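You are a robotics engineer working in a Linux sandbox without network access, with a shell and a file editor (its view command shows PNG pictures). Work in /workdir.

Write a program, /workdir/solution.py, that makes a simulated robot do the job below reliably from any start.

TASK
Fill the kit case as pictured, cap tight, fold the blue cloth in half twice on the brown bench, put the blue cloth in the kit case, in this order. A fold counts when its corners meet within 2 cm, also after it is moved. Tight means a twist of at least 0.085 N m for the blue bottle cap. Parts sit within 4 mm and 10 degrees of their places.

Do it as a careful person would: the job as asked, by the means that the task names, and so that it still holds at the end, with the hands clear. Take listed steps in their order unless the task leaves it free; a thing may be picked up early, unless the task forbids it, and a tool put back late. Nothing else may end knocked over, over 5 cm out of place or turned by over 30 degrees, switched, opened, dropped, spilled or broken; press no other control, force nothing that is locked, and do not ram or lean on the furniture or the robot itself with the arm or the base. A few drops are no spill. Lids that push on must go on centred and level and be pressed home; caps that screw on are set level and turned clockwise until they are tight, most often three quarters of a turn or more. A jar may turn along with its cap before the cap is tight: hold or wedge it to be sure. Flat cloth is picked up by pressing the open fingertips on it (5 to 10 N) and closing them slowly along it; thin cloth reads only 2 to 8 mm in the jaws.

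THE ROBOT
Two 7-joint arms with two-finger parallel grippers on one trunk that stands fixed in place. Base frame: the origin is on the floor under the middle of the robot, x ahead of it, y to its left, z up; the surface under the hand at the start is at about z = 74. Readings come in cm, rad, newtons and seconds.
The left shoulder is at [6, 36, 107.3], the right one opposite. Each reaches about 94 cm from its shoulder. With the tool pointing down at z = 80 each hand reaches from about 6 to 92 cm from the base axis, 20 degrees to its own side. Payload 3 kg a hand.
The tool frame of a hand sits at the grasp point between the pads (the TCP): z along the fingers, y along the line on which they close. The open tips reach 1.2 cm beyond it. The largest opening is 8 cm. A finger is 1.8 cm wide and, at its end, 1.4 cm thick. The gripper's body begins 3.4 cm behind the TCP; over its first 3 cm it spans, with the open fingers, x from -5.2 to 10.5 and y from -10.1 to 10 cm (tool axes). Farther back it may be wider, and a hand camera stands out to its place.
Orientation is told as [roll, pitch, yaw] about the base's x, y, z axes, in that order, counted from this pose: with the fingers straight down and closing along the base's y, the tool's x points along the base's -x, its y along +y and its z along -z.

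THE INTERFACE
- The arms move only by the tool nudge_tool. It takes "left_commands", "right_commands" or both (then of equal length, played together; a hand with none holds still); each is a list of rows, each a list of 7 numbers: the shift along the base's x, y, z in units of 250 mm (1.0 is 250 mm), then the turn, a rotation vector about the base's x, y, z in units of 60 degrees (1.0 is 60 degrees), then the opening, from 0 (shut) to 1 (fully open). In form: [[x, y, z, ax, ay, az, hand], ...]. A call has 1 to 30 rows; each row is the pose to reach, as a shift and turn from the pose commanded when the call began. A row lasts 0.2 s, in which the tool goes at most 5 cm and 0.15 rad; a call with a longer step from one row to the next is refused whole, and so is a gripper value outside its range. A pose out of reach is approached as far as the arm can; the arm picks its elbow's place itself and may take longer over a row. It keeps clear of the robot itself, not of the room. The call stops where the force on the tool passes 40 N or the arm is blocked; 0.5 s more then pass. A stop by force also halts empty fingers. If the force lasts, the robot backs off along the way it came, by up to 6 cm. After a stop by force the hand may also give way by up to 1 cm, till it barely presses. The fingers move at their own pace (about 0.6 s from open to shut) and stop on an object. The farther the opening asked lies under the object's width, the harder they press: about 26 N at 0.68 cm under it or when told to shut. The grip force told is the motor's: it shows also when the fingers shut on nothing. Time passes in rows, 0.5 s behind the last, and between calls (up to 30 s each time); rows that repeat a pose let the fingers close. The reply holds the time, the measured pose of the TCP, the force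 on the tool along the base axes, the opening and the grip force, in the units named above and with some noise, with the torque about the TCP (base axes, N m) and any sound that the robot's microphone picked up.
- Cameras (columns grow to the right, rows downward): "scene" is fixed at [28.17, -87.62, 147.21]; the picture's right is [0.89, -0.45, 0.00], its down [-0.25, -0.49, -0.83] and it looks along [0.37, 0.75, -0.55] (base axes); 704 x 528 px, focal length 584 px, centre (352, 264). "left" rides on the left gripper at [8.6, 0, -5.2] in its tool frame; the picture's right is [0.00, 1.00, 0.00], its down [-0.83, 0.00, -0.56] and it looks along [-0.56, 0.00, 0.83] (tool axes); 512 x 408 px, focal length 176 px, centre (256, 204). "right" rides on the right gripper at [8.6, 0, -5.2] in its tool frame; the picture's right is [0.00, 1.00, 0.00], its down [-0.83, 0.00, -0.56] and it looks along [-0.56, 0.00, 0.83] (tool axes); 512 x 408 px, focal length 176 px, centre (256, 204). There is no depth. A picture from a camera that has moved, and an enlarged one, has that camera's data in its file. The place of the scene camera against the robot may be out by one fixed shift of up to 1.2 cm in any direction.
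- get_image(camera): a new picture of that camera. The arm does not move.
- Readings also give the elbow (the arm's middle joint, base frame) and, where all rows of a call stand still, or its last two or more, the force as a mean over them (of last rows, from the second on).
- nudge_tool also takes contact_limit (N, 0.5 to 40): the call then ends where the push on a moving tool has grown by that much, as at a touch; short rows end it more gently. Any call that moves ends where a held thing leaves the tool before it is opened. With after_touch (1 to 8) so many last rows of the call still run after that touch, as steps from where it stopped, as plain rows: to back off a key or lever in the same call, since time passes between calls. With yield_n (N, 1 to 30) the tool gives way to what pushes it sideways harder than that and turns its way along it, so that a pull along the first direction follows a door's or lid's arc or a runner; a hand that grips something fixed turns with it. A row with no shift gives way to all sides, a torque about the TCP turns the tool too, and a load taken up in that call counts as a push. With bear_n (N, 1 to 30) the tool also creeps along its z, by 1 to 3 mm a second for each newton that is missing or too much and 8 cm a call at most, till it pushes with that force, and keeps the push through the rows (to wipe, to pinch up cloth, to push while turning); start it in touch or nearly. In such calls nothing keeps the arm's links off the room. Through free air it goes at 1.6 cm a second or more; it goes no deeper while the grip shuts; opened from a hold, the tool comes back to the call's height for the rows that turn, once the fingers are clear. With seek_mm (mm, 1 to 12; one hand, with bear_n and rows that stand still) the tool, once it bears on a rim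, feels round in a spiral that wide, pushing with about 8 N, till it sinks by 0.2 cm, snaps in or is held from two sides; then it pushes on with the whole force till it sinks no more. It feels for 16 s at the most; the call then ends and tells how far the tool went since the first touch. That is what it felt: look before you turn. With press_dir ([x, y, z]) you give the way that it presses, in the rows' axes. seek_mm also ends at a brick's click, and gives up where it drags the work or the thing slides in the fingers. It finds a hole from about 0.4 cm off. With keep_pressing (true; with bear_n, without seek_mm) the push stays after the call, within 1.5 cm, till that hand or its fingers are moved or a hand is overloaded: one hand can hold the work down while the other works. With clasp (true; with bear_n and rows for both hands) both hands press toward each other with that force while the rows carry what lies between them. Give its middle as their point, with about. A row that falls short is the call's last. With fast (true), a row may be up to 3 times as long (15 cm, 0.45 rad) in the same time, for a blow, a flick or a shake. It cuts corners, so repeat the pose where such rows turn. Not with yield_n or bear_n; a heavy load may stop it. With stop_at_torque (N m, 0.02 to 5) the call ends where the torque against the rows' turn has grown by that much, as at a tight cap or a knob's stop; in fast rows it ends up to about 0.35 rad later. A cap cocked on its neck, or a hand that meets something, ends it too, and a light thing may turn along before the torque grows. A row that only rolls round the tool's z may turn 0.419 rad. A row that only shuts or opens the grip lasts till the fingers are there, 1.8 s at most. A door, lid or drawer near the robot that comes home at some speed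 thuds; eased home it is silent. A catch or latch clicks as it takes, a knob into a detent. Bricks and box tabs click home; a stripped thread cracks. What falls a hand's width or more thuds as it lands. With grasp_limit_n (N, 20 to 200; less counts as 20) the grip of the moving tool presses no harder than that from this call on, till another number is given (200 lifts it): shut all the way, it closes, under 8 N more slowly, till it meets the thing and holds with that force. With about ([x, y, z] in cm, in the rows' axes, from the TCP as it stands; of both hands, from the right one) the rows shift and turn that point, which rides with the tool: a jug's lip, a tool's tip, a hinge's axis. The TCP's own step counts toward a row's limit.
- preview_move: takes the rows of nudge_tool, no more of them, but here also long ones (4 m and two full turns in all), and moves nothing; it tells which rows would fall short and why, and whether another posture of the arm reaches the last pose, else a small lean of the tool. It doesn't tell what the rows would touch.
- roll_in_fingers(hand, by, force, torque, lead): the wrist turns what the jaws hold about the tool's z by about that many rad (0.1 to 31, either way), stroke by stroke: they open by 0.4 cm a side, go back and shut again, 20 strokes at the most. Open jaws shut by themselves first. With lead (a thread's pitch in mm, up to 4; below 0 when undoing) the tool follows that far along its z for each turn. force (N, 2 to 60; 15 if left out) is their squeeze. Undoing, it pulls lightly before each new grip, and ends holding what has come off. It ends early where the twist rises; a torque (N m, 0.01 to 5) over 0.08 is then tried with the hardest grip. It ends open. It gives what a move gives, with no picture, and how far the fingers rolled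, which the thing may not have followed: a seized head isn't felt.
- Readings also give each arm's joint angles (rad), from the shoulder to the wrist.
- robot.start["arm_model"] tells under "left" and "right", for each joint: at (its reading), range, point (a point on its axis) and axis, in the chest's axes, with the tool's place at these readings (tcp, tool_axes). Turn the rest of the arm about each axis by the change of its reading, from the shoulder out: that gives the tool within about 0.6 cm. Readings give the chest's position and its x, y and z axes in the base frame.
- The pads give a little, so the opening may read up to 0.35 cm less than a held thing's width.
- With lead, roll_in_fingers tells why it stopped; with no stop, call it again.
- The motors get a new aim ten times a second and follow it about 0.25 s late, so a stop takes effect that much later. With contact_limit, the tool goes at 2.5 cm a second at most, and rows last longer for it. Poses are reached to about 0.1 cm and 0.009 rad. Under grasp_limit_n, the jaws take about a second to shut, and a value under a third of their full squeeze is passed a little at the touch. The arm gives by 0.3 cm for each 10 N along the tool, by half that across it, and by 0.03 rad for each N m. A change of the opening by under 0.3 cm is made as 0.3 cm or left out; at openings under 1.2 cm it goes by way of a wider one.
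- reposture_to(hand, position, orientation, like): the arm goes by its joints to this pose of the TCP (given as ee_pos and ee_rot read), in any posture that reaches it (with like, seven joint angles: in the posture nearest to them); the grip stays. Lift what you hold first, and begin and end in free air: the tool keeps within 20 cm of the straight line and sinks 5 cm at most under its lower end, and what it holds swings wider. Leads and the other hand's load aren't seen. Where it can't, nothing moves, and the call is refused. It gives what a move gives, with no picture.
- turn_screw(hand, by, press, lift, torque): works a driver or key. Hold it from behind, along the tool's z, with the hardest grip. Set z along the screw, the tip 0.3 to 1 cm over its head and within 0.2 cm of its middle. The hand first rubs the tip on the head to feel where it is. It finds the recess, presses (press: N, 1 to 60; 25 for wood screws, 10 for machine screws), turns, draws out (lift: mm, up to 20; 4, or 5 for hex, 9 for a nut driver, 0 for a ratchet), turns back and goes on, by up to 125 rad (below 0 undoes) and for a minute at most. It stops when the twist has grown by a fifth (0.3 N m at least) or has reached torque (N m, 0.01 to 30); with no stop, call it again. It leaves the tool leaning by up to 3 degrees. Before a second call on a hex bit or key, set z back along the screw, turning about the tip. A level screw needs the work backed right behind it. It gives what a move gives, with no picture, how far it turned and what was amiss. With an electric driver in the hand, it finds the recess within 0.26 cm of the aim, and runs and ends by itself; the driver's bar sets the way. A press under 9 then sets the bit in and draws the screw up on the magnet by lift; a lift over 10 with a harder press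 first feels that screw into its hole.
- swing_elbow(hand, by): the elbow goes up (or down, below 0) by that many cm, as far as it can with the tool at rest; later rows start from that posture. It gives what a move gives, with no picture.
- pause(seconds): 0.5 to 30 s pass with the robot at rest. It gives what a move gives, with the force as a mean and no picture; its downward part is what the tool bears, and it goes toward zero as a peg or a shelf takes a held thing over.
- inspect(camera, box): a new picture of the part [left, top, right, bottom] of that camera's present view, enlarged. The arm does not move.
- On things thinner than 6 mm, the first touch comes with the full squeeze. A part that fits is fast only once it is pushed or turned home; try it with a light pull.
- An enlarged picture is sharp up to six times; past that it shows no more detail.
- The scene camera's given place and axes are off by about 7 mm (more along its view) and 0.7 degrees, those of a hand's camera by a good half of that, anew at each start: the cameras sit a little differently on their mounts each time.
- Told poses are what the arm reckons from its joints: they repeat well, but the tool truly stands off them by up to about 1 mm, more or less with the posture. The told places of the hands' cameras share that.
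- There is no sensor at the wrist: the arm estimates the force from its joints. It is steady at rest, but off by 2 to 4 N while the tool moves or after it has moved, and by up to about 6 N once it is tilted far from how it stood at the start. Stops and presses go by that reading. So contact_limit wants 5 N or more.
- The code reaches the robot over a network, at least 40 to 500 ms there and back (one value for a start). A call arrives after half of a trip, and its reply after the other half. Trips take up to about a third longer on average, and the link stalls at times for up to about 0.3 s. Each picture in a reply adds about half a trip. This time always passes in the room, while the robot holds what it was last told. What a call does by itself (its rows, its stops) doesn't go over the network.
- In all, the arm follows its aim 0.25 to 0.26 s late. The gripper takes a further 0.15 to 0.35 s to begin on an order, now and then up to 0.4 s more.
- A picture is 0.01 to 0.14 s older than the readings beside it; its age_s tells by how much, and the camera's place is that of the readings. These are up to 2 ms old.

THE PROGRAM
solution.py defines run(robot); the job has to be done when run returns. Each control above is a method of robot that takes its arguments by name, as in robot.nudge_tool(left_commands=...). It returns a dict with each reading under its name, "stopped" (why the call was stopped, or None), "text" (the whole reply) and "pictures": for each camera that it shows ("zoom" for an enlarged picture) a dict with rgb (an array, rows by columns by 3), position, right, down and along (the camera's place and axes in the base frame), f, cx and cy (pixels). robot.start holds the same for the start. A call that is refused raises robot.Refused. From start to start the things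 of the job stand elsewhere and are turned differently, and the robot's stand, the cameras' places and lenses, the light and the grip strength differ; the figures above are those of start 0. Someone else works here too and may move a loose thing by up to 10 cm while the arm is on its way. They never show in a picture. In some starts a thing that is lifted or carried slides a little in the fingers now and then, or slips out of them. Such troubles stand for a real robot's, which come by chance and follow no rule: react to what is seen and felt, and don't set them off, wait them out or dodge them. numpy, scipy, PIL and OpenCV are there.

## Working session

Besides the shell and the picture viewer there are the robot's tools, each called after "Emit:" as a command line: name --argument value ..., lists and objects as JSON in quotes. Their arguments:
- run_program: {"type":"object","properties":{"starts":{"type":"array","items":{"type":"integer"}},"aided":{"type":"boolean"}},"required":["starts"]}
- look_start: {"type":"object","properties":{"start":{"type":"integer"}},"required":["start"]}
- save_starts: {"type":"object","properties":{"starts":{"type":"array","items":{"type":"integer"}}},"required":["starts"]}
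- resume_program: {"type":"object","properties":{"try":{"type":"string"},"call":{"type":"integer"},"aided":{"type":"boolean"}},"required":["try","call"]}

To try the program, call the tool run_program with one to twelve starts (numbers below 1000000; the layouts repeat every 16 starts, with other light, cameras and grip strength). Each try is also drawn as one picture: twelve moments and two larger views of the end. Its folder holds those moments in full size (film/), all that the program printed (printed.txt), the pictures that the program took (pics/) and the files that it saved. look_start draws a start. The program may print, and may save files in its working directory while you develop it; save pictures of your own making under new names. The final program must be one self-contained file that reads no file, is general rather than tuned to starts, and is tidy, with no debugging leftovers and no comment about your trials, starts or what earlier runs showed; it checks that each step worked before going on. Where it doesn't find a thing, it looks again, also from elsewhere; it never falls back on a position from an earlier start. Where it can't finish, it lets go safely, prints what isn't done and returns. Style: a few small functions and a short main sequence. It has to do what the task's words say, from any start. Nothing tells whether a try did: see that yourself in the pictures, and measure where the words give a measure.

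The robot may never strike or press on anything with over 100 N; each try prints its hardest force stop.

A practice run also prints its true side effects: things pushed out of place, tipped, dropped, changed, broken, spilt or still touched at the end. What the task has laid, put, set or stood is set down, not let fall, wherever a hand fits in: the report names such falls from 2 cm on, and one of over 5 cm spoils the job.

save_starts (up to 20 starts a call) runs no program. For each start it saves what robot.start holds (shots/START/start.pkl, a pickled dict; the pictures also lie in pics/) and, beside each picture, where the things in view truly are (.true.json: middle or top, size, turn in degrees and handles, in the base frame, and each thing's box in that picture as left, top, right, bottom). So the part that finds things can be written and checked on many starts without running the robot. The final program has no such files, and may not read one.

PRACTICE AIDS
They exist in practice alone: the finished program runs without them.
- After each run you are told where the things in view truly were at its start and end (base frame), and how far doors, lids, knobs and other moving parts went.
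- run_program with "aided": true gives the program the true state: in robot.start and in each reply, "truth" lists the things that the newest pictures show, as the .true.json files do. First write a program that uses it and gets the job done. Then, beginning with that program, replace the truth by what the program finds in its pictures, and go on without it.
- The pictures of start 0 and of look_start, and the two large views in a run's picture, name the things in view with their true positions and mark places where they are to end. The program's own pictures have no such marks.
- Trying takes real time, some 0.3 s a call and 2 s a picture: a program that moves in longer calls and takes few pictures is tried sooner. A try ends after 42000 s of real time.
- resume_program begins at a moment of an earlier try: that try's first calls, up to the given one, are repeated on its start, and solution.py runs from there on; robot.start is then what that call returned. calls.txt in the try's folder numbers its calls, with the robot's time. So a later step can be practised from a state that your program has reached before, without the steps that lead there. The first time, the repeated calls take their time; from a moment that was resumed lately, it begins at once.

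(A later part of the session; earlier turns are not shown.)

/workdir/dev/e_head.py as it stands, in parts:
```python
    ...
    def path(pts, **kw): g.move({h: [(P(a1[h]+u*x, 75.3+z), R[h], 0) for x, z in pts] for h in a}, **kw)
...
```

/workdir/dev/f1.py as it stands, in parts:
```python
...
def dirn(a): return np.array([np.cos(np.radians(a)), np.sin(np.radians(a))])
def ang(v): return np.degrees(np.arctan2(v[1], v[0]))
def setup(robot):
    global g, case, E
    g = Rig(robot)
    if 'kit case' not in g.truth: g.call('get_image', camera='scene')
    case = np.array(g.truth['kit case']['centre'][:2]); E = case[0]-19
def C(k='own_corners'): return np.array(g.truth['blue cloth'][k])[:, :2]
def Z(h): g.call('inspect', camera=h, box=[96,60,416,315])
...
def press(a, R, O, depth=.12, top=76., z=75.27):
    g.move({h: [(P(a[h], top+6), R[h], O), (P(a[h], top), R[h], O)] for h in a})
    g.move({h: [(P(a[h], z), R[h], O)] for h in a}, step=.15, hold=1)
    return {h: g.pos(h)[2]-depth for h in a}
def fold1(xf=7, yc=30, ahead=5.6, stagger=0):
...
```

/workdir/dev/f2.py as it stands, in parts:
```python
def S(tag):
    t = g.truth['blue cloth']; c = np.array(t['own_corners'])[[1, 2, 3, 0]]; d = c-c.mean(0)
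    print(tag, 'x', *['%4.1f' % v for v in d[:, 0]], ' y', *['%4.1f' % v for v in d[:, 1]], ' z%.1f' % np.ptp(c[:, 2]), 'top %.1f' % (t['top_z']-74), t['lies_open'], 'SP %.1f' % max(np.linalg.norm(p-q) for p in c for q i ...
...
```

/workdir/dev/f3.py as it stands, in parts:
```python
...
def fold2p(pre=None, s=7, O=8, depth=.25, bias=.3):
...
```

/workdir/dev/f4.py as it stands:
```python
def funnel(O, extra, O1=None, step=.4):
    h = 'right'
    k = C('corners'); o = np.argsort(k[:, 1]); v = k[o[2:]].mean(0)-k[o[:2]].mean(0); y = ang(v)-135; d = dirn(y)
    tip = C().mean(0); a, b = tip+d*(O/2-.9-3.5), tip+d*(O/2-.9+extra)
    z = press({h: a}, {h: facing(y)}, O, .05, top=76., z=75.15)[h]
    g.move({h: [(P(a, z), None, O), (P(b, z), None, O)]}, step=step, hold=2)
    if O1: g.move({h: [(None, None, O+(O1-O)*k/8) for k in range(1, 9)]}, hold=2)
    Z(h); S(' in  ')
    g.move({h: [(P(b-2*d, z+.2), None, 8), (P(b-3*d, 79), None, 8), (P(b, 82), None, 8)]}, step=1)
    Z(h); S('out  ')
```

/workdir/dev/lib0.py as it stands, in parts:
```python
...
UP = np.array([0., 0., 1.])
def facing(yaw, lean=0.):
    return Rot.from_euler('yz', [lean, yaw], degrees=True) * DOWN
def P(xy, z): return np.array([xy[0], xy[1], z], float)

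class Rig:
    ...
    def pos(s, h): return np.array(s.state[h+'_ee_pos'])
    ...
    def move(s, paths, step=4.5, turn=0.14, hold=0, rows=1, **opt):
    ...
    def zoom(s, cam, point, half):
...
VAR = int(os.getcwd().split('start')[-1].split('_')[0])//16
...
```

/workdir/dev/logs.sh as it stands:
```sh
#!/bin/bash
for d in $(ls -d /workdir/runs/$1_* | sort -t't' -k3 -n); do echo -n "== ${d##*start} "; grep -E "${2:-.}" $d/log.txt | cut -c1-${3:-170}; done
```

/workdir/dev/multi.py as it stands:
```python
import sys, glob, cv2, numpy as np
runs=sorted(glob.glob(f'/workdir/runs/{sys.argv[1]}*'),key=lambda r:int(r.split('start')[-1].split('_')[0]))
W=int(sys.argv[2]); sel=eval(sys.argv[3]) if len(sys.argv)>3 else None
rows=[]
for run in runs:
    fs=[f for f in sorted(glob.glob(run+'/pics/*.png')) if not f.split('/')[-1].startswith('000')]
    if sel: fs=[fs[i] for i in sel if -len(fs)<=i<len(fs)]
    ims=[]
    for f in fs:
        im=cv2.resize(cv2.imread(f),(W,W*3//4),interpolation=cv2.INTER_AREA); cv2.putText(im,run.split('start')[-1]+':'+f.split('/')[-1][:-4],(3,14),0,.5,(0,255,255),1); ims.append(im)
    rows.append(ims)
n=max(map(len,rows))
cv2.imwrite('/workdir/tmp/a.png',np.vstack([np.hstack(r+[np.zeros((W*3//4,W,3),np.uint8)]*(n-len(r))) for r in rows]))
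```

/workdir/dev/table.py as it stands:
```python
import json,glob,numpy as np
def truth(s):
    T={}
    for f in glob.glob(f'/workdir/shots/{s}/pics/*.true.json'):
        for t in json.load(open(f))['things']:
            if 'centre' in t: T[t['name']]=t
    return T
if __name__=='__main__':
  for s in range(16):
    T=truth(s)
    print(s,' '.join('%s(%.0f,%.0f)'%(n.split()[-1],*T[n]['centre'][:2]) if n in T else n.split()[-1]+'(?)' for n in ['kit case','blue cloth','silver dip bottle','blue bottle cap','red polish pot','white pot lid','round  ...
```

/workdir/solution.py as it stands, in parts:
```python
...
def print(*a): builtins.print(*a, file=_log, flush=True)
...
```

```bash
cd /workdir; dev/logs.sh 022 "variant|f1err|fold2| in |out |STOP" 200; python3 dev/multi.py 022 280 [-5,-4,-3,-2,-1]
```

```text
== 0 variant ((None, 8.5, 8, 0.25, 0), [(5, 1), (5, 3)])
f1err [-1.  -0.1] [-0.6  0.8]
fold2 x -1.4  2.1  0.6 -1.3  y -2.4  2.2  0.3 -0.1  z0.0 top 3.6 0.28 SP 5.8
 in   x -1.3  3.0 -0.3 -1.5  y -2.9  0.9  1.2  0.8  z0.9 top 3.6 0.26 SP 5.7
out   x -1.4  2.9  0.1 -1.7  y -3.1  2.0  0.9  0.3  z0.1 top 3.6 0.27 SP 6.7
 in   x -1.3  3.2 -0.5 -1.5  y -3.3  1.3  1.2  0.8  z0.8 top 3.6 0.26 SP 6.5
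out   x -1.7  3.4  0.1 -1.8  y -3.1  1.8  0.9  0.4  z0.1 top 3.5 0.28 SP 7.0
== 16 variant ((None, 8.5, 8, 0.25, 0), [(8, 1), (8, 3)])
f1err [-1. -1.] [ 1.4 -0.2]
fold2 x -0.3  0.6  1.2 -1.6  y -3.4  0.9  2.7 -0.4  z0.4 top 3.8 0.28 SP 6.3
 in   x -0.8  0.3  2.4 -1.9  y -3.2  1.2  2.0 -0.1  z0.2 top 3.9 0.27 SP 6.1
out   x -0.3  0.6  1.4 -1.8  y -3.3  1.0  2.6 -0.3  z0.4 top 3.9 0.28 SP 6.1
 in   x -0.7  0.4  2.3 -1.9  y -3.2  1.2  2.1 -0.1  z0.2 top 3.9 0.27 SP 6.1
out   x -0.2  0.6  1.3 -1.8  y -3.3  1.1  2.6 -0.4  z0.4 top 3.9 0.28 SP 6.1
== 32 variant ((None, 8.5, 8, 0.25, 0), [(8, -1, 4), (8, 0, 4)])
f1err [-0.8 -0.3] [0.2 0.4]
fold2 x -0.4 -0.1  1.3 -1.0  y -1.3  0.3  1.1 -0.0  z0.3 top 3.2 0.26 SP 2.9
 in   x -0.1 -0.1  0.7 -0.6  y -0.9  0.2  0.6  0.1  z1.2 top 3.1 0.25 SP 2.0
out   x  0.0  0.0  0.9 -0.9  y -1.0  0.2  0.8 -0.1  z0.3 top 3.1 0.27 SP 2.0
 in   x  0.5 -0.1  0.4 -0.6  y -0.8  0.1  0.3  0.3  z1.8 top 3.1 0.24 SP 2.1
out   x  0.8 -0.1  0.2 -1.0  y -0.7  0.3  0.4  0.0  z1.5 top 3.0 0.26 SP 2.0
== 48 variant (((13.5, 8, 3, 0), 7.5, 8, 0.25, 0), [(5, 1), (5, 3)])
f1err [-0.6 -0.4] [0.7 0.2]
fold2 x -1.4 -0.9  2.1  0.2  y -1.2  0.5  0.8 -0.1  z0.3 top 2.7 0.28 SP 4.0
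 in   x -1.2 -1.0  2.4 -0.2  y -1.4  0.5  0.3  0.7  z0.4 top 2.4 0.27 SP 4.0
out   x -1.4 -1.0  2.3  0.2  y -1.3  0.5  0.6  0.3  z0.6 top 2.5 0.28 SP 4.2
 in   x -1.3 -1.0  2.5 -0.2  y -1.5  0.5  0.2  0.7  z0.6 top 2.4 0.27 SP 4.2
out   x -1.5 -1.0  2.3  0.2  y -1.4  0.4  0.6  0.3  z0.6 top 2.4 0.28 SP 4.3
== 64 variant (((13.5, 8, 3, 0), 7.5, 8, 0.25, 0), [(8, 1), (8, 3)])
f1err [-0.4 -0.7] [ 1.3 -0.1]
fold2 x  0.8 -1.2  1.0 -0.5  y -0.7  0.5  0.4 -0.2  z0.1 top 4.5 0.25 SP 2.3
 in   x  0.4 -0.9  1.1 -0.5  y -0.6  0.6  0.2 -0.1  z0.2 top 3.9 0.24 SP 2.0
out   x  0.5 -1.0  1.0 -0.6  y -0.6  0.6  0.2 -0.1  z0.2 top 3.9 0.25 SP 2.0
 in   x  0.4 -0.9  1.1 -0.5  y -0.5  0.5  0.2 -0.0  z0.3 top 2.8 0.25 SP 2.0
out   x  0.6 -1.0  1.0 -0.6  y -0.6  0.5  0.1 -0.2  z0.2 top 2.8 0.26 SP 2.0
== 80 variant (((13.5, 8, 3, 0), 7.5, 8, 0.25, 0), [(8, -1, 4), (8, 0, 4)])
f1err [-0.8 -0.8] [ 1.1 -0.1]
fold2 x  1.8 -0.5 -0.2 -1.2  y -1.1  0.5  0.5  0.2  z0.1 top 3.1 0.26 SP 3.2
 in   x  1.1 -0.2  0.1 -1.0  y -1.1  0.3  0.2  0.4  z1.8 top 2.9 0.25 SP 3.0
out   x  1.7 -0.4 -0.2 -1.0  y -0.9  0.2  0.4  0.3  z0.8 top 3.0 0.26 SP 3.0
 in   x  0.6  0.3 -0.1 -0.9  y -0.9  0.4  0.2  0.4  z1.9 top 3.0 0.24 SP 2.3
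out   x  1.2 -0.1 -0.3 -0.9  y -0.9  0.3  0.3  0.2  z1.3 top 2.8 0.26 SP 2.4
```

View /workdir/tmp/a.png

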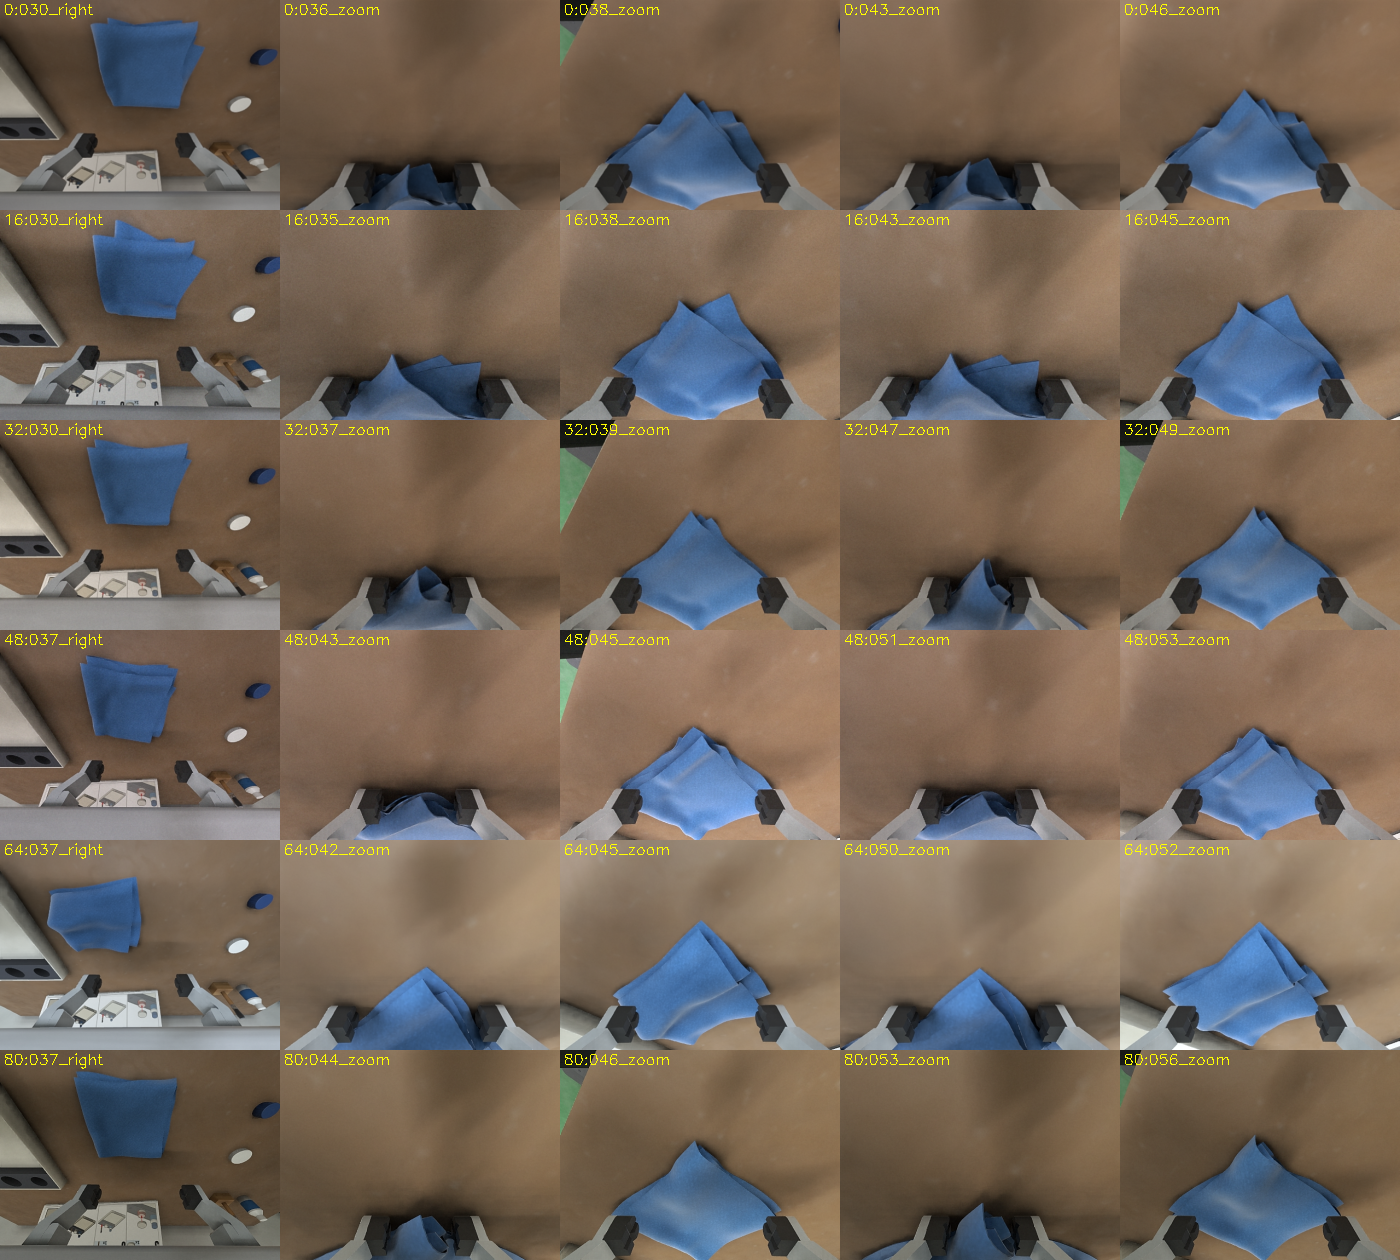

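```bash
cd /workdir; for r in 012 013 014 015 016 017 018; do echo "#### $r"; for d in runs/${r}_*; do echo "= $d"; (cat $d/log.txt 2>/dev/null || cat $d/printed.txt) | grep -E "variant|STOP|SHORT|fold2|meet" | cut -c1-210 | head -5; done; done; sed -n '/^def run/,$p' runs/016_start0/solution.py | head -70
```

```text
#### 012
= runs/012_start0
variant (1.5, 5.5, 14, 0)
= runs/012_start16
variant (2.5, 5.5, 14, 0)
fold2 28.7,-2.9,0.6 28.4,-1.0,-5.9 27.8,-0.6,-7.5 28.1,-2.7,0.3 top 76.7 0.25 spread 8.5
= runs/012_start32
variant (-3, 5, 0, 0.1)
= runs/012_start48
variant (-3, 5, 0, 0.25)
= runs/012_start64
variant (-3, 5, 0, 0.45)
= runs/012_start80
variant (-3, 6.5, 0, 0.25)
fold2 35.4,11.3,0.2 35.2,14.4,0.1 34.8,0.6,0.1 37.5,3.1,0.2 top 77.8 0.36 spread 13.8
#### 013
= runs/013_start0
= runs/013_start16
= runs/013_start32
= runs/013_start48
= runs/013_start64
= runs/013_start80
#### 014
= runs/014_start0
= runs/014_start1
= runs/014_start14
#### 015
= runs/015_start25
variant (-3, 5, 0, 0.2)
STOP 44.5 stopped in row 13 (left hand): FORCE at 50 N (the readings are from after the stop); the commanded pose is now
= runs/015_start41
variant (-3, 5, 0, 0.35)
STOP 36.8 stopped in row 5 (left hand): FORCE at 60 N (the readings are from after the stop); the commanded pose is now 
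= runs/015_start57
variant (-3, 6.5, 0, 0.05)
= runs/015_start73
variant (-3, 6.5, 0, 0.2)
STOP 35.5 stopped in row 3 (left hand): FORCE at 40 N (the readings are from after the stop); the commanded pose is now 
= runs/015_start89
variant (-3, 6.5, 0, 0.35)
STOP 37.1 stopped in row 5 (left hand): FORCE at 49 N (the readings are from after the stop); the commanded pose is now 
= runs/015_start9
variant (-3, 5, 0, 0.05)
STOP 39.5 stopped in row 13 (left hand): FORCE at 42 N (the readings are from after the stop); the commanded pose is now
#### 016
= runs/016_start0
STOP 6.9 stopped in row 12 (left hand): FORCE at 48 N (the readings are from after the stop); the commanded pose is now
STOP 14.0 stopped in row 10 (left hand): FORCE at 52 N (the readings are from after the stop); the commanded pose is now
STOP 20.2 stopped in row 11 (left hand): FORCE at 61 N (the readings are from after the stop); the commanded pose is now
STOP 28.5 stopped in row 11 (left hand): FORCE at 70 N (the readings are from after the stop); the commanded pose is now
STOP 44.8 stopped in row 11 (left hand): FORCE at 52 N (the readings are from after the stop); the commanded pose is now
= runs/016_start16
STOP 6.4 stopped in row 10 (left hand): FORCE at 59 N (the readings are from after the stop); the commanded pose is now
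STOP 13.6 stopped in row 10 (left hand): FORCE at 58 N (the readings are from after the stop); the commanded pose is now
STOP 19.8 stopped in row 13 (left hand): FORCE at 50 N (the readings are from after the stop); the commanded pose is now
STOP 28.2 stopped in row 11 (left hand): FORCE at 56 N (the readings are from after the stop); the commanded pose is now
SHORT 4.1 ['left hand out of reach, approached as far as the arm can: row 8 (row 8: joint 7 at its end (1 is at the shoulder); short by 0.1 cm and 0.175 rad)']
#### 017
= runs/017_start0
variant (5, 5.5, 3) 30.0
fold2 40.0,-6.3,2.1 40.0,-3.3,0.1 35.7,-5.2,0.1 38.7,-4.9,1.6 top 77.2 0.28 spread 4.9
= runs/017_start16
variant (9, 5.5, 3) 30.0
SHORT 17.8 ['left hand out of reach, approached as far as the arm can: row 6 (row 6: joint 3, 5, 6 at its end (1 is at the shoulder); short by 1.4 cm and 0.017 rad)']
SHORT 19.6 ['left hand out of reach, approached as far as the arm can: row 1 (row 1: joint 5, 6 at its end (1 is at the shoulder); short by 1.6 cm and 0.0 rad)']
SHORT 26.4 ['left hand out of reach, approached as far as the arm can: row 2 (row 2: joint 3, 5, 6 at its end (1 is at the shoulder); short by 1.6 cm and 0.017 rad)']
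SHORT 23.5 ['left hand out of reach, approached as far as the arm can: row 1 (row 1: joint 3, 5, 6 at its end (1 is at the shoulder); short by 0.8 cm and 0.017 rad)']
= runs/017_start30
variant (9, 5.5, 3) 20.0
STOP 15.4 stopped in row 13 (left hand): FORCE at 52 N (the readings are from after the stop); the commanded pose is now
SHORT 3.9 ['left hand out of reach, approached as far as the arm can: row 28 (row 28: the arm would meet the other arm; short by 0.9 cm and 0.035 rad)']
SHORT 12.7 ['left hand out of reach, approached as far as the arm can: row 1 (row 1: the arm would meet the other arm; short by 1.1 cm and 0.052 rad)']
SHORT 29.6 ['left hand out of reach, approached as far as the arm can: row 1 (row 1: the arm would meet the other arm; short by 1.6 cm and 0.087 rad)']
= runs/017_start32
variant (13, 5.5, 3) 30.0
STOP 50.0 stopped in row 12 (left hand): the held thing left the tool; the commanded pose is now the measured one
SHORT 18.3 ['left hand out of reach, approached as far as the arm can: row 6 (row 6: joint 3, 5, 6 at its end (1 is at the shoulder); short by 2.1 cm and 0.0 rad)']
= runs/017_start44
variant (13, 5.5, 3) 30.0
SHORT 14.4 ['left hand out of reach, approached as far as the arm can: row 20 (row 20: the arm would meet the other arm; short by 0.4 cm and 0.017 rad)']
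SHORT 30.8 ['left hand out of reach, approached as far as the arm can: row 1 (row 1: the arm would meet the other arm; short by 1.7 cm and 0.087 rad)']
STOP 44.0 stopped in row 18 (left hand): FORCE at 48 N (the readings are from after the stop); the commanded pose is now
= runs/017_start9
variant (5, 5.5, 3) 35.0
SHORT 13.1 ['left hand out of reach, approached as far as the arm can: row 21 (row 21: the arm would meet the other arm; short by 1.0 cm and 0.052 rad)']
SHORT 4.1 ['right hand out of reach, approached as far as the arm can: row 19 (row 19: joint 1 at its end (1 is at the shoulder); short by 2.1 cm and 0.0 rad)']
fold2 42.2,-7.8,1.6 41.1,-7.7,0.1 41.0,-8.9,0.1 41.8,-6.5,0.5 top 78.9 0.26 spread 2.6
#### 018
= runs/018_start14
STOP 13.0 stopped in row 7 (right hand): FORCE at 45 N (the readings are from after the stop); the commanded pose is now
STOP 90.8 stopped in row 6 (left hand): FORCE at 54 N (the readings are from after the stop); the commanded pose is now 
= runs/018_start30
SHORT 5.1 ['right hand out of reach, approached as far as the arm can: row 14 (row 14: joint 4 at its end (1 is at the shoulder); short by 1.7 cm and 0.0 rad)']
STOP 24.0 stopped in row 7 (right hand): FORCE at 40 N (the readings are from after the stop); the commanded pose is now
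= runs/018_start46
def run(robot):
    setup(robot)
    h = 'left'; a = np.array([39., 18.])
    def press(tag, R, swing=0, a=a):
        g.move({h: [(P(a, 82), R, 5), (P(a, 76.5), R, 5)]})
        if swing: g.call('swing_elbow', hand=h, by=swing); print(g.extra())
        q = g.state[h+'_joint angles']
        low = .9*abs(R.apply([1,0,0])[2])
        g.move({h: [(P(a, 75.37-.25+low), R, 5)]}, step=.2, hold=6); print(tag, q, g.state[h+'_joint angles'], g.state[h+'_elbow'], g.pos(h), g.force(h), g.state[h+'_moment'])
        g.move({h: [(P(a, 80), None, 5)]})
    press('plain', facing(-90))
    press('yaw0', facing(0))
    press('yaw-45', facing(-45))
    press('yaw90', facing(90))
    press('lean10', facing(-90, 10))
    press('lean-10', facing(-90, -10))
    press('swing', facing(-90), -3)
    press('again', facing(-90))
    press('swing', facing(-90), -6)
    press('near', facing(-90), a=np.array([35., 22.]))
    print(robot.start['arm_model'])
```

```bash
cd /workdir; python3 - <<'EOF'
import glob,cv2,numpy as np
ims=[]
for r in ['017_start0','017_start9']+[f'019_start{i}' for i in (0,16,32,48,64,80)]:
    fs=sorted(glob.glob(f'runs/{r}/pics/*.png'))[-2:] if r.startswith('017') else sorted(glob.glob(f'runs/{r}/pics/*.png'))[-1:]
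    for f in fs:
        im=cv2.resize(cv2.imread(f),(280,210),interpolation=cv2.INTER_AREA); cv2.putText(im,r+f[-13:-4],(3,14),0,.45,(0,255,255),1); ims.append(im)
cv2.imwrite('tmp/a.png',np.vstack([np.hstack(ims[i:i+5]) for i in (0,5)]))
EOF
dev/logs.sh 019 "variant|fold2" 200; sed -n '/^def fold2/,$p' runs/019_start0/solution.py | head -50; python3 -c "
import sys; sys.path.insert(0,'dev')
from table import *
for s in range(16):
    T=truth(s); c=np.array(T['blue cloth']['own_corners'])[:,:2]; L=T.get('care kit leaflet')
    e=[c[(i+1)%4]-c[i] for i in range(4)]
    print(s,T['kit case']['centre'][:2],[round(float(np.linalg.norm(x)),1) for x in e],[round(float(np.degrees(np.arctan2(x[1],x[0]))),1) for x in e], L and (L['centre'],L.get('turn'),L.get('size')))
"
```

```text
== 0 variant {'s': 3} 30.0
fold2 36.1,22.5,0.1 36.4,22.0,2.1 36.8,20.4,2.3 37.2,22.4,0.1 top 77.1 0.25 spread 3.1
== 16 variant {'s': 6} 30.0
fold2 36.6,21.7,0.1 39.9,17.9,1.5 31.4,4.7,0.1 37.5,22.5,0.1 top 77.2 0.36 spread 18.8
== 32 variant {'s': 3, 'th': 22, 'phi': 35} 30.0
fold2 36.4,22.0,0.2 37.1,22.5,1.5 36.7,20.7,1.7 37.3,22.3,0.1 top 78.8 0.25 spread 2.3
== 48 variant {'s': 6, 'th': 22, 'phi': 35} 30.0
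fold2 36.4,22.2,0.1 37.1,25.0,1.2 36.8,18.8,2.7 37.3,22.5,0.1 top 77.4 0.28 spread 6.4
== 64 variant {'s': 4.5, 'th': 45, 'phi': 60} 30.0
fold2 36.9,22.0,0.1 39.8,21.5,0.7 33.1,0.3,0.1 37.5,22.6,0.1 top 78.1 0.37 spread 22.7
== 80 variant {'s': 4.5, 'th': 35, 'phi': 20} 30.0
fold2 35.7,22.3,0.1 36.6,23.8,1.8 36.6,21.1,1.8 37.4,22.6,0.1 top 77.5 0.26 spread 2.7
def fold2(s=4, O=5, depth=.25, th=35, phi=50, r=11, rel=(3, 0), orel=6):
    h = 'left'
    c = C(); v = c[0]+c[3]-c[1]-c[2]; v /= np.linalg.norm(v); u = np.array([v[1], -v[0]]); y = ang(u)
    end = min(c[1]@v, c[2]@v); side = (c[1]+c[2])@u/2
    a = (side+s)*u+(end-.4+O/2)*v
    g.move({'right': [(P((E+15, case[1]-15), 100), facing(0), 8)], h: [(P(a+10*v, 88), facing(y), O)]})
    z = press({h: a}, {h: facing(y)}, O, depth, z=75.33)[h]; Z(h)
    g.move({h: [(P(a, z), None, O)]+[(P(a+v*O/2*k/10, z), None, O*(1-k/10)) for k in range(1, 11)]}, hold=3); W('shut'); Z(h)
    M = (side+s)*u+(c.mean(0)@v)*v; r0 = 15.15-(O-.4)
    def at(t, rr, f):
        R = Rot.from_rotvec(-P(u, 0)*np.radians(f))*facing(y); t = np.radians(t)
        return (P(M-v*rr*np.cos(t), 74.2+rr*np.sin(t))-1.25*R.apply([0, 0, 1]), R, 0)
    g.move({h: [at(t, r0-.5, 0) for t in (15, 30, 45, 60, 75)]}, step=2)
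    g.call('get_image', camera=h); T('up')
    ts = np.linspace(90, 180-th, 6)
    g.move({h: [at(t, r0-.5+(r-11+.5)*k/5, phi*(k+1)/6) for k, t in enumerate(ts)]}, step=2)
    g.call('get_image', camera=h); T('over')
    p, R = g.aim[h]
    g.move({h: [(p+P(v*rel[0], rel[1]), R, orel)]}, rows=3, hold=2)
    g.move({h: [(p+P(v*8, 2), R, orel), (P(M+7*v, 92), facing(y), 8)]}, step=2)
    g.call('get_image', camera=h); T('fold2')
def run(robot):
    setup(robot)
    print('variant', VARS[VAR], E)
    if fold1(): fold2(**VARS[VAR])
VARS = [dict(s=3), dict(s=6), dict(s=3, th=22, phi=35), dict(s=6, th=22, phi=35), dict(s=4.5, th=45, phi=60), dict(s=4.5, th=35, phi=20)]
0 [49.0, -22.0] [30.3, 30.3, 30.2, 30.4] [-87.5, 1.3, 92.3, -178.9] None
1 [64.0, -32.0] [30.2, 30.4, 30.2, 30.4] [-87.7, 1.1, 92.3, -178.9] None
2 [44.0, -32.0] [30.2, 30.4, 30.2, 30.4] [-84.5, 4.3, 95.5, -175.7] ([77.1, 8.0, 87.3], None, [42.0, 19.3, 26.5])
3 [49.0, -27.0] [30.3, 30.3, 30.2, 30.4] [-86.8, 2.1, 93.0, -178.1] None
4 [49.0, -27.0] [30.2, 30.3, 30.3, 30.4] [-89.8, -1.1, 90.0, 179.1] ([85.4, 14.3, 87.3], None, [42.0, 19.3, 26.5])
5 [54.0, -32.0] [30.3, 30.3, 30.3, 30.4] [-87.5, 1.3, 92.3, -178.7] ([88.3, 3.4, 87.3], None, [42.0, 19.3, 26.5])
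6 [44.0, -32.0] [30.2, 30.3, 30.3, 30.4] [-88.3, 0.4, 91.5, -179.4] ([77.3, -9.7, 87.3], None, [42.0, 19.3, 26.5])
7 [39.0, -27.0] [30.2, 30.4, 30.2, 30.3] [-87.9, 1.1, 92.3, -178.9] ([76.8, -5.4, 87.3], None, [42.0, 19.3, 26.5])
8 [54.0, -32.0] [30.3, 30.4, 30.3, 30.4] [-89.1, -0.2, 90.9, 179.8] ([87.7, -13.6, 87.3], None, [42.0, 19.3, 26.5])
9 [54.0, -32.0] [30.3, 30.4, 30.3, 30.4] [-84.1, 4.7, 95.9, -175.3] ([88.0, 1.1, 87.3], None, [42.0, 19.3, 26.5])
10 [49.0, -22.0] [30.2, 30.4, 30.2, 30.4] [-88.5, 0.4, 91.5, -179.6] None
11 [44.0, -32.0] [30.3, 30.3, 30.3, 30.3] [-86.0, 2.8, 94.0, -177.2] ([78.2, -11.0, 87.3], None, [42.0, 19.3, 26.5])
12 [49.0, -37.0] [30.3, 30.4, 30.3, 30.4] [-78.8, 10.2, 101.2, -169.8] ([84.4, -12.3, 87.3], None, [42.0, 19.3, 26.5])
13 [54.0, -32.0] [30.2, 30.3, 30.2, 30.4] [-81.6, 7.2, 98.2, -172.8] None
14 [39.0, -32.0] [30.2, 30.4, 30.3, 30.4] [-92.7, -3.8, 87.4, 176.4] ([70.1, -4.0, 87.3], None, [42.0, 19.3, 26.5])
15 [39.0, -32.0] [30.2, 30.4, 30.2, 30.4] [-85.3, 3.6, 94.7, -176.4] ([73.2, -14.8, 87.3], None, [42.0, 19.3, 26.5])
```

View /workdir/tmp/a.png

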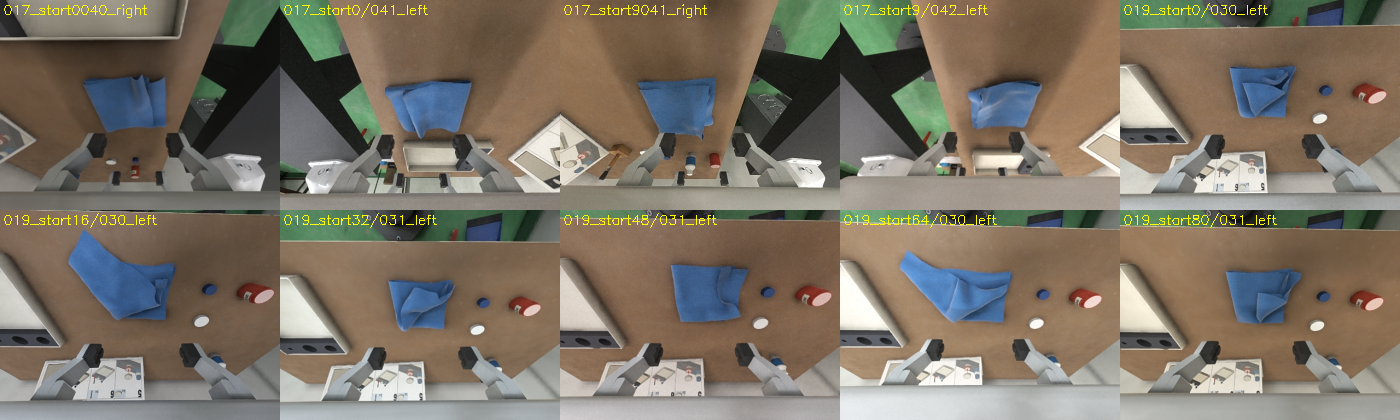

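```bash
cd /workdir/dev; cat >> f4.py <<'EOF'
def straddle(D=3, follow=0.):
    h = 'right'
    k = C('corners'); tip = C().mean(0); y = ang(k.mean(0)-tip); d = dirn(y)
    a, b = tip+d*(D-3.5), tip+d*D
    z = press({h: a}, {h: facing(y)}, 8, .05, top=76., z=75.15)[h]
    g.move({h: [(P(a, z), None, 8), (P(b, z), None, 8)]+[(P(b+d*follow*k/14, z), None, 8*(1-k/14)) for k in range(1, 15)]}, step=.5, hold=3)
    Z(h); S('pinch w%.2f' % g.state[h+'_width'])
    return b+d*follow
def place(b, tip, D, floor, lift, H, tag):
    h = 'right'; d = dirn(-45); R = facing(-45); end = tip+D*d; L = 21.4-D
    if lift > 15: pts = [(P(b+d*2, 80), None, 0), (P(b+d*8, 75.3+L+4.5), None, 0), (P(end+d*L, 75.3+L+4.5), R, 0), (P(end+d*L, 75.3+L), R, 0), (P(end+d*8, 75.3+floor+11), R, 0), (P(end+d*2, 75.3+floor+4), R, 0)]
    else: pts = [(P(b, 75.3+lift), None, 0), (P(b-d*3, 75.3+lift), None, 0)]; end = b-d*5
    g.move({h: pts[:3]}, step=2, hold=2); g.zoom('scene', g.pos(h)-8*UP, 18)
    g.move({h: pts[3:]+[(P(end, 75.3+floor+H), R, 0)]}, step=1.5)
    g.move({h: [(None, None, 6)]}, rows=4, hold=2)
    g.move({h: [(P(end, 83), None, 6), (P(end+8*d, 85), None, 8)]}, step=2); Z(h); S(tag)
EOF
cat > e9.py <<'EOF'
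def run(robot):
    setup(robot)
    D, fo, lift, H = VARS[VAR]
    print('variant', VARS[VAR])
    if fold1(xf=9):
        fold2p(None, 8.5, 8, .3, .6)
        place(straddle(D, fo), C().mean(0), D, 0, lift, H, 'tidy       ')
        place(straddle(D, fo), case+(-10, 7), D, .4, 20, H, 'case       ')
VARS = [(3, 0, 20, .3), (3, 0, 8, .3), (3, 1.5, 20, .3), (2, 0, 20, .3), (3, 1.5, 8, 1.5), (3, 0, 20, 1.5)]
EOF
cat lib0.py f1.py f2.py f3.py f4.py e9.py > ../solution.py
```

```text
(no output)
```

Emit:
run_program --starts '[0,16,32,48,64,80]' --aided true

```text
start 0: the program ran to its end; ended at 128 s after 44 calls; force stops 0; side effects: none; picture: runs/023_start0/film.png
truly, at the start (base frame, cm): silver dip bottle middle [71.6, 45.4, 77.6], turned 162.0 degrees; red polish pot middle [42.6, 40.7, 76.1], turned 57.0 degrees; round brush middle [70.7, 36.8, 79.2], turned 89.0 degrees; blue bottle cap middle [42.3, 31.1, 74.8], turned 29.0 degrees; white pot lid middle [52.6, 33.1, 74.5], turned 79.0 degrees; blue cloth middle [51.8, 6.5, 74.0], its own corners [[35.5, 21.6, 74.1], [36.8, -8.7, 74.1], [67.1, -8.0, 74.1], [65.9, 22.2, 74.1]], 100% lying open; brown bench top [64.0, 8.0, 74.0], turned -90.0 degrees; kit case top [46.0, -22.0, 74.4], turned -90.0 degrees; brush block middle [70.7, 36.8, 75.2], turned -91.0 degrees; kit case middle [49.0, -22.0, 75.5], turned -90.0 degrees
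truly, at the end (base frame, cm): silver dip bottle middle [71.6, 45.4, 77.6], turned 162.0 degrees; round brush middle [70.7, 36.8, 79.2], turned 89.0 degrees; blue bottle cap middle [42.3, 31.1, 74.8], turned 29.0 degrees; white pot lid middle [52.6, 33.1, 74.5], turned 79.0 degrees; blue cloth middle [43.6, -19.3, 76.3], its own corners [[41.8, -12.1, 74.5], [56.4, -25.8, 76.6], [42.4, -15.9, 74.6], [44.0, -11.6, 74.5]], 25% lying open; brown bench top [64.0, 8.0, 74.0], turned -90.0 degrees; kit case top [46.0, -22.0, 74.4], turned -90.0 degrees; kit case middle [49.0, -22.0, 75.5], turned -90.0 degrees; brush block middle [70.7, 36.8, 75.2], turned -91.0 degrees; care kit leaflet middle [84.4, -3.9, 87.3], turned -85.0 degrees

start 16: the program ran to its end; ended at 106 s after 44 calls; force stops 0; side effects: none; picture: runs/023_start16/film.png
truly, at the start (base frame, cm): silver dip bottle middle [71.6, 45.4, 77.6], turned 162.0 degrees; red polish pot middle [42.6, 40.7, 76.1], turned 57.0 degrees; round brush middle [70.7, 36.8, 79.2], turned 89.0 degrees; blue bottle cap middle [42.3, 31.1, 74.8], turned 29.0 degrees; white pot lid middle [52.6, 33.1, 74.5], turned 79.0 degrees; blue cloth middle [51.8, 6.5, 74.0], its own corners [[35.5, 21.6, 74.1], [36.8, -8.7, 74.1], [67.1, -8.0, 74.1], [65.9, 22.2, 74.1]], 100% lying open; brown bench top [64.0, 8.0, 74.0], turned -90.0 degrees; kit case top [46.0, -22.0, 74.4], turned -90.0 degrees; care kit leaflet middle [84.4, -3.9, 87.3], turned -85.0 degrees; kit case middle [49.0, -22.0, 75.5], turned -90.0 degrees; brush block middle [70.7, 36.8, 75.2], turned -91.0 degrees
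truly, at the end (base frame, cm): silver dip bottle middle [71.6, 45.4, 77.6], turned 162.0 degrees; red polish pot middle [42.6, 40.7, 76.1], turned 57.0 degrees; blue bottle cap middle [42.3, 31.1, 74.8], turned 29.0 degrees; white pot lid middle [52.6, 33.1, 74.5], turned 79.0 degrees; blue cloth middle [45.6, -21.3, 75.9], its own corners [[38.8, -15.3, 74.9], [39.8, -16.4, 75.4], [39.8, -14.2, 74.5], [41.2, -15.3, 75.5]], 20% lying open; brown bench top [64.0, 8.0, 74.0], turned -90.0 degrees; kit case top [46.0, -22.0, 74.4], turned -90.0 degrees; kit case middle [49.0, -22.0, 75.5], turned -90.0 degrees; care kit leaflet middle [84.4, -3.9, 87.3], turned -85.0 degrees

start 32: the program ran to its end; ended at 113 s after 44 calls; force stops 0; side effects: none; picture: runs/023_start32/film.png
truly, at the start (base frame, cm): silver dip bottle middle [71.6, 45.4, 77.6], turned 162.0 degrees; red polish pot middle [42.6, 40.7, 76.1], turned 57.0 degrees; round brush middle [70.7, 36.8, 79.2], turned 89.0 degrees; blue bottle cap middle [42.3, 31.1, 74.8], turned 29.0 degrees; white pot lid middle [52.6, 33.1, 74.5], turned 79.0 degrees; blue cloth middle [51.8, 6.5, 74.0], its own corners [[35.5, 21.6, 74.1], [36.8, -8.7, 74.1], [67.1, -8.0, 74.1], [65.9, 22.2, 74.1]], 100% lying open; brown bench top [64.0, 8.0, 74.0], turned -90.0 degrees; kit case top [46.0, -22.0, 74.4], turned -90.0 degrees; brush block middle [70.7, 36.8, 75.2], turned -91.0 degrees; kit case middle [49.0, -22.0, 75.5], turned -90.0 degrees
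truly, at the end (base frame, cm): silver dip bottle middle [71.6, 45.4, 77.6], turned 162.0 degrees; round brush middle [70.7, 36.8, 79.2], turned 89.0 degrees; blue bottle cap middle [42.3, 31.1, 74.8], turned 29.0 degrees; white pot lid middle [52.6, 33.1, 74.5], turned 79.0 degrees; blue cloth middle [44.3, -21.7, 75.9], its own corners [[38.2, -14.4, 75.1], [39.5, -16.0, 74.8], [39.5, -13.1, 75.2], [39.7, -14.3, 75.9]], 20% lying open; brown bench top [64.0, 8.0, 74.0], turned -90.0 degrees; kit case top [46.0, -22.0, 74.4], turned -90.0 degrees; kit case middle [49.0, -22.0, 75.5], turned -90.0 degrees; brush block middle [70.7, 36.8, 75.2], turned -91.0 degrees; care kit leaflet middle [84.4, -3.9, 87.3], turned -85.0 degrees

start 48: the program ran to its end; ended at 134 s after 44 calls; force stops 0; side effects: none; picture: runs/023_start48/film.png
truly, at the start (base frame, cm): silver dip bottle middle [71.6, 45.4, 77.6], turned 162.0 degrees; red polish pot middle [42.6, 40.7, 76.1], turned 57.0 degrees; round brush middle [70.7, 36.8, 79.2], turned 89.0 degrees; blue bottle cap middle [42.3, 31.1, 74.8], turned 29.0 degrees; white pot lid middle [52.6, 33.1, 74.5], turned 79.0 degrees; blue cloth middle [51.8, 6.5, 74.0], its own corners [[35.5, 21.6, 74.1], [36.8, -8.7, 74.1], [67.1, -8.0, 74.1], [65.9, 22.2, 74.1]], 100% lying open; brown bench top [64.0, 8.0, 74.0], turned -90.0 degrees; kit case top [46.0, -22.0, 74.4], turned -90.0 degrees; care kit leaflet middle [84.4, -3.9, 87.3], turned -85.0 degrees; brush block middle [70.7, 36.8, 75.2], turned -91.0 degrees; kit case middle [49.0, -22.0, 75.5], turned -90.0 degrees
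truly, at the end (base frame, cm): silver dip bottle middle [71.6, 45.4, 77.6], turned 162.0 degrees; round brush middle [70.7, 36.8, 79.2], turned 89.0 degrees; blue bottle cap middle [42.3, 31.1, 74.8], turned 29.0 degrees; white pot lid middle [52.6, 33.1, 74.5], turned 79.0 degrees; blue cloth middle [45.1, -21.5, 76.1], its own corners [[38.1, -14.4, 74.7], [41.3, -18.3, 74.5], [40.2, -14.0, 74.5], [38.9, -14.3, 74.5]], 21% lying open; brown bench top [64.0, 8.0, 74.0], turned -90.0 degrees; kit case top [46.0, -22.0, 74.4], turned -90.0 degrees; kit case middle [49.0, -22.0, 75.5], turned -90.0 degrees; brush block middle [70.7, 36.8, 75.2], turned -91.0 degrees; care kit leaflet middle [84.4, -3.9, 87.3], turned -85.0 degrees

start 64: the program ran to its end; ended at 113 s after 44 calls; force stops 0; side effects: none; picture: runs/023_start64/film.png
truly, at the start (base frame, cm): silver dip bottle middle [71.6, 45.4, 77.6], turned 162.0 degrees; red polish pot middle [42.6, 40.7, 76.1], turned 57.0 degrees; round brush middle [70.7, 36.8, 79.2], turned 89.0 degrees; blue bottle cap middle [42.3, 31.1, 74.8], turned 29.0 degrees; white pot lid middle [52.6, 33.1, 74.5], turned 79.0 degrees; blue cloth middle [51.8, 6.5, 74.0], its own corners [[35.5, 21.6, 74.1], [36.8, -8.7, 74.1], [67.1, -8.0, 74.1], [65.9, 22.2, 74.1]], 100% lying open; brown bench top [64.0, 8.0, 74.0], turned -90.0 degrees; kit case top [46.0, -22.0, 74.4], turned -90.0 degrees; kit case middle [49.0, -22.0, 75.5], turned -90.0 degrees; care kit leaflet middle [84.4, -3.9, 87.3], turned -85.0 degrees; brush block middle [70.7, 36.8, 75.2], turned -91.0 degrees
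truly, at the end (base frame, cm): red polish pot middle [42.6, 40.7, 76.1], turned 57.0 degrees; blue bottle cap middle [42.3, 31.1, 74.8], turned 29.0 degrees; white pot lid middle [52.6, 33.1, 74.5], turned 79.0 degrees; blue cloth middle [44.9, -20.5, 75.9], its own corners [[38.9, -13.6, 74.7], [41.1, -13.8, 74.5], [39.8, -12.6, 74.5], [40.7, -13.3, 76.1]], 21% lying open; brown bench top [64.0, 8.0, 74.0], turned -90.0 degrees; kit case top [46.0, -22.0, 74.4], turned -90.0 degrees; kit case middle [49.0, -22.0, 75.5], turned -90.0 degrees; care kit leaflet middle [84.4, -3.9, 87.3], turned -85.0 degrees

start 80: the program ran to its end; ended at 146 s after 44 calls; force stops 0; side effects: none; picture: runs/023_start80/film.png
truly, at the start (base frame, cm): silver dip bottle middle [71.6, 45.4, 77.6], turned 162.0 degrees; red polish pot middle [42.6, 40.7, 76.1], turned 57.0 degrees; round brush middle [70.7, 36.8, 79.2], turned 89.0 degrees; blue bottle cap middle [42.3, 31.1, 74.8], turned 29.0 degrees; white pot lid middle [52.6, 33.1, 74.5], turned 79.0 degrees; blue cloth middle [51.8, 6.5, 74.0], its own corners [[35.5, 21.6, 74.1], [36.8, -8.7, 74.1], [67.1, -8.0, 74.1], [65.9, 22.2, 74.1]], 100% lying open; brown bench top [64.0, 8.0, 74.0], turned -90.0 degrees; kit case top [46.0, -22.0, 74.4], turned -90.0 degrees; brush block middle [70.7, 36.8, 75.2], turned -91.0 degrees; care kit leaflet middle [84.4, -3.9, 87.3], turned -85.0 degrees; kit case middle [49.0, -22.0, 75.5], turned -90.0 degrees
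truly, at the end (base frame, cm): silver dip bottle middle [71.6, 45.4, 77.6], turned 162.0 degrees; red polish pot middle [42.6, 40.7, 76.1], turned 57.0 degrees; round brush middle [70.7, 36.8, 79.2], turned 89.0 degrees; blue bottle cap middle [42.3, 31.1, 74.8], turned 29.0 degrees; white pot lid middle [52.6, 33.1, 74.5], turned 79.0 degrees; blue cloth middle [43.8, -21.6, 75.8], its own corners [[38.3, -14.7, 74.5], [40.3, -16.0, 74.5], [39.0, -13.8, 74.5], [38.8, -15.3, 75.0]], 20% lying open; brown bench top [64.0, 8.0, 74.0], turned -90.0 degrees; kit case top [46.0, -22.0, 74.4], turned -90.0 degrees; kit case middle [49.0, -22.0, 75.5], turned -90.0 degrees; brush block middle [70.7, 36.8, 75.2], turned -91.0 degrees; care kit leaflet middle [84.4, -3.9, 87.3], turned -85.0 degrees
```

```bash
cd /workdir; dev/logs.sh 023 "variant|f1err|fold2|pinch|tidy|case|STOP" 200; python3 dev/multi.py 023 200 [-7,-6,-5,-4,-3,-2,-1]
```

```text
== 0 variant (3, 0, 20, 0.3)
f1err [-1.   0.1] [-0.6  1. ]
fold2 x -5.7  5.6  6.2 -6.2  y -0.7 -3.7  5.5 -1.2  z3.5 top 5.1 0.29 SP 14.5
pinch w0.31 x -4.1  6.3  3.7 -6.0  y  1.2 -3.7  2.6 -0.1  z2.6 top 4.6 0.27 SP 12.8
tidy        x  4.9 -0.4 -0.8 -3.7  y -12.0 -0.5 10.1  2.4  z1.8 top 4.5 0.28 SP 22.9
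pinch w0.82 x  2.4  0.3 -0.7 -2.2  y -11.5  0.0  9.2  2.2  z1.0 top 5.0 0.22 SP 20.9
case        x 10.2 -3.8 -2.2 -4.4  y -9.4  0.5  4.8  4.3  z2.1 top 6.2 0.25 SP 20.1
== 16 variant (3, 0, 8, 0.3)
f1err [-1.2 -0.9] [ 1.2 -0.2]
fold2 x -1.2 -0.7  3.6 -1.5  y -0.9  0.9  1.2 -1.0  z0.1 top 4.3 0.28 SP 5.6
pinch w0.39 x  0.1 -0.4  0.8 -0.4  y -0.2  0.9 -0.9  0.3  z1.7 top 4.3 0.22 SP 2.2
tidy        x -0.5  0.5  1.8 -1.7  y -0.9  1.4  0.3 -0.7  z0.7 top 3.9 0.23 SP 3.6
pinch w0.69 x  0.2 -0.4  0.8 -0.7  y -0.6  0.8 -0.9  0.6  z0.7 top 4.6 0.19 SP 2.2
case        x -0.1 -0.1  1.3 -1.1  y -1.1  1.1  0.0  0.0  z1.0 top 4.6 0.2 SP 2.5
== 32 variant (3, 1.5, 20, 0.3)
f1err [0.6 0.1] [0.5 0.9]
fold2 x -0.6  0.5  0.5 -0.4  y -1.5  1.9  0.2 -0.7  z0.2 top 3.6 0.27 SP 3.6
pinch w0.30 x -0.3  0.2  0.6 -0.6  y -0.7  0.8  0.0 -0.1  z2.9 top 4.2 0.21 SP 3.1
tidy        x -0.0  0.2  0.3 -0.4  y -1.4  1.3  0.3 -0.1  z1.0 top 3.8 0.22 SP 3.0
pinch w0.65 x  0.4  0.2  0.5 -1.0  y -1.0  1.3  0.1 -0.3  z1.5 top 4.3 0.18 SP 2.6
case        x  0.3  0.3  0.5 -1.0  y -1.5  1.4  0.2  0.1  z1.1 top 4.4 0.2 SP 2.9
== 48 variant (2, 0, 20, 0.3)
f1err [-1.2 -0.5] [0.4 0. ]
fold2 x -0.9  0.6  0.9 -0.6  y -1.7  0.7  1.5 -0.6  z0.2 top 3.5 0.28 SP 3.7
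pinch w0.35 x  0.8  0.1 -0.3 -0.7  y -0.8 -0.1  0.4  0.6  z0.9 top 3.9 0.24 SP 2.2
tidy        x  1.3  0.1 -0.5 -0.9  y -2.2  0.7  0.6  0.8  z0.0 top 3.8 0.21 SP 3.7
pinch w0.50 x  2.2 -0.3 -0.5 -1.3  y -1.7  0.6  1.0  0.2  z0.5 top 4.3 0.19 SP 4.0
case        x  1.7  0.6 -0.7 -1.5  y -3.1  1.2  0.9  0.8  z0.2 top 4.9 0.21 SP 5.0
== 64 variant (3, 1.5, 8, 1.5)
f1err [-0.9 -0.7] [ 0.9 -0.1]
fold2 x  1.9  0.5  0.0 -2.5  y  0.3  1.3 -0.3 -1.4  z0.0 top 4.0 0.25 SP 4.6
pinch w0.43 x  0.5  0.4  0.1 -0.9  y -0.4  1.2  0.2 -1.1  z2.4 top 4.3 0.19 SP 2.9
tidy        x  1.1  0.3  0.3 -1.6  y -0.2  1.1  0.1 -0.9  z1.3 top 3.9 0.22 SP 2.8
pinch w0.43 x  0.6  0.1 -0.1 -0.8  y -1.0  1.5  0.0 -0.6  z2.8 top 4.8 0.18 SP 3.1
case        x  1.0 -0.3  0.6 -1.2  y -0.5  0.7  0.0 -0.3  z1.6 top 4.5 0.21 SP 2.3
== 80 variant (3, 0, 20, 1.5)
f1err [-1.  -0.7] [ 1.  -0.2]
fold2 x  1.4 -0.1  0.0 -1.4  y -1.1  1.9  0.1 -0.9  z0.2 top 3.0 0.28 SP 3.4
pinch w0.47 x  1.1 -0.7 -0.1 -0.3  y -1.0  0.8  0.1  0.2  z0.9 top 4.0 0.22 SP 2.7
tidy        x  1.1 -0.4 -0.2 -0.5  y -1.4  1.1 -0.1  0.4  z0.4 top 3.5 0.23 SP 2.9
pinch w0.55 x  0.7  0.7 -0.2 -1.1  y -1.1  1.2 -0.2  0.0  z1.4 top 4.7 0.19 SP 2.4
case        x  1.2 -0.1 -0.3 -0.8  y -1.1  1.1 -0.4  0.2  z0.5 top 4.5 0.2 SP 2.6
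```

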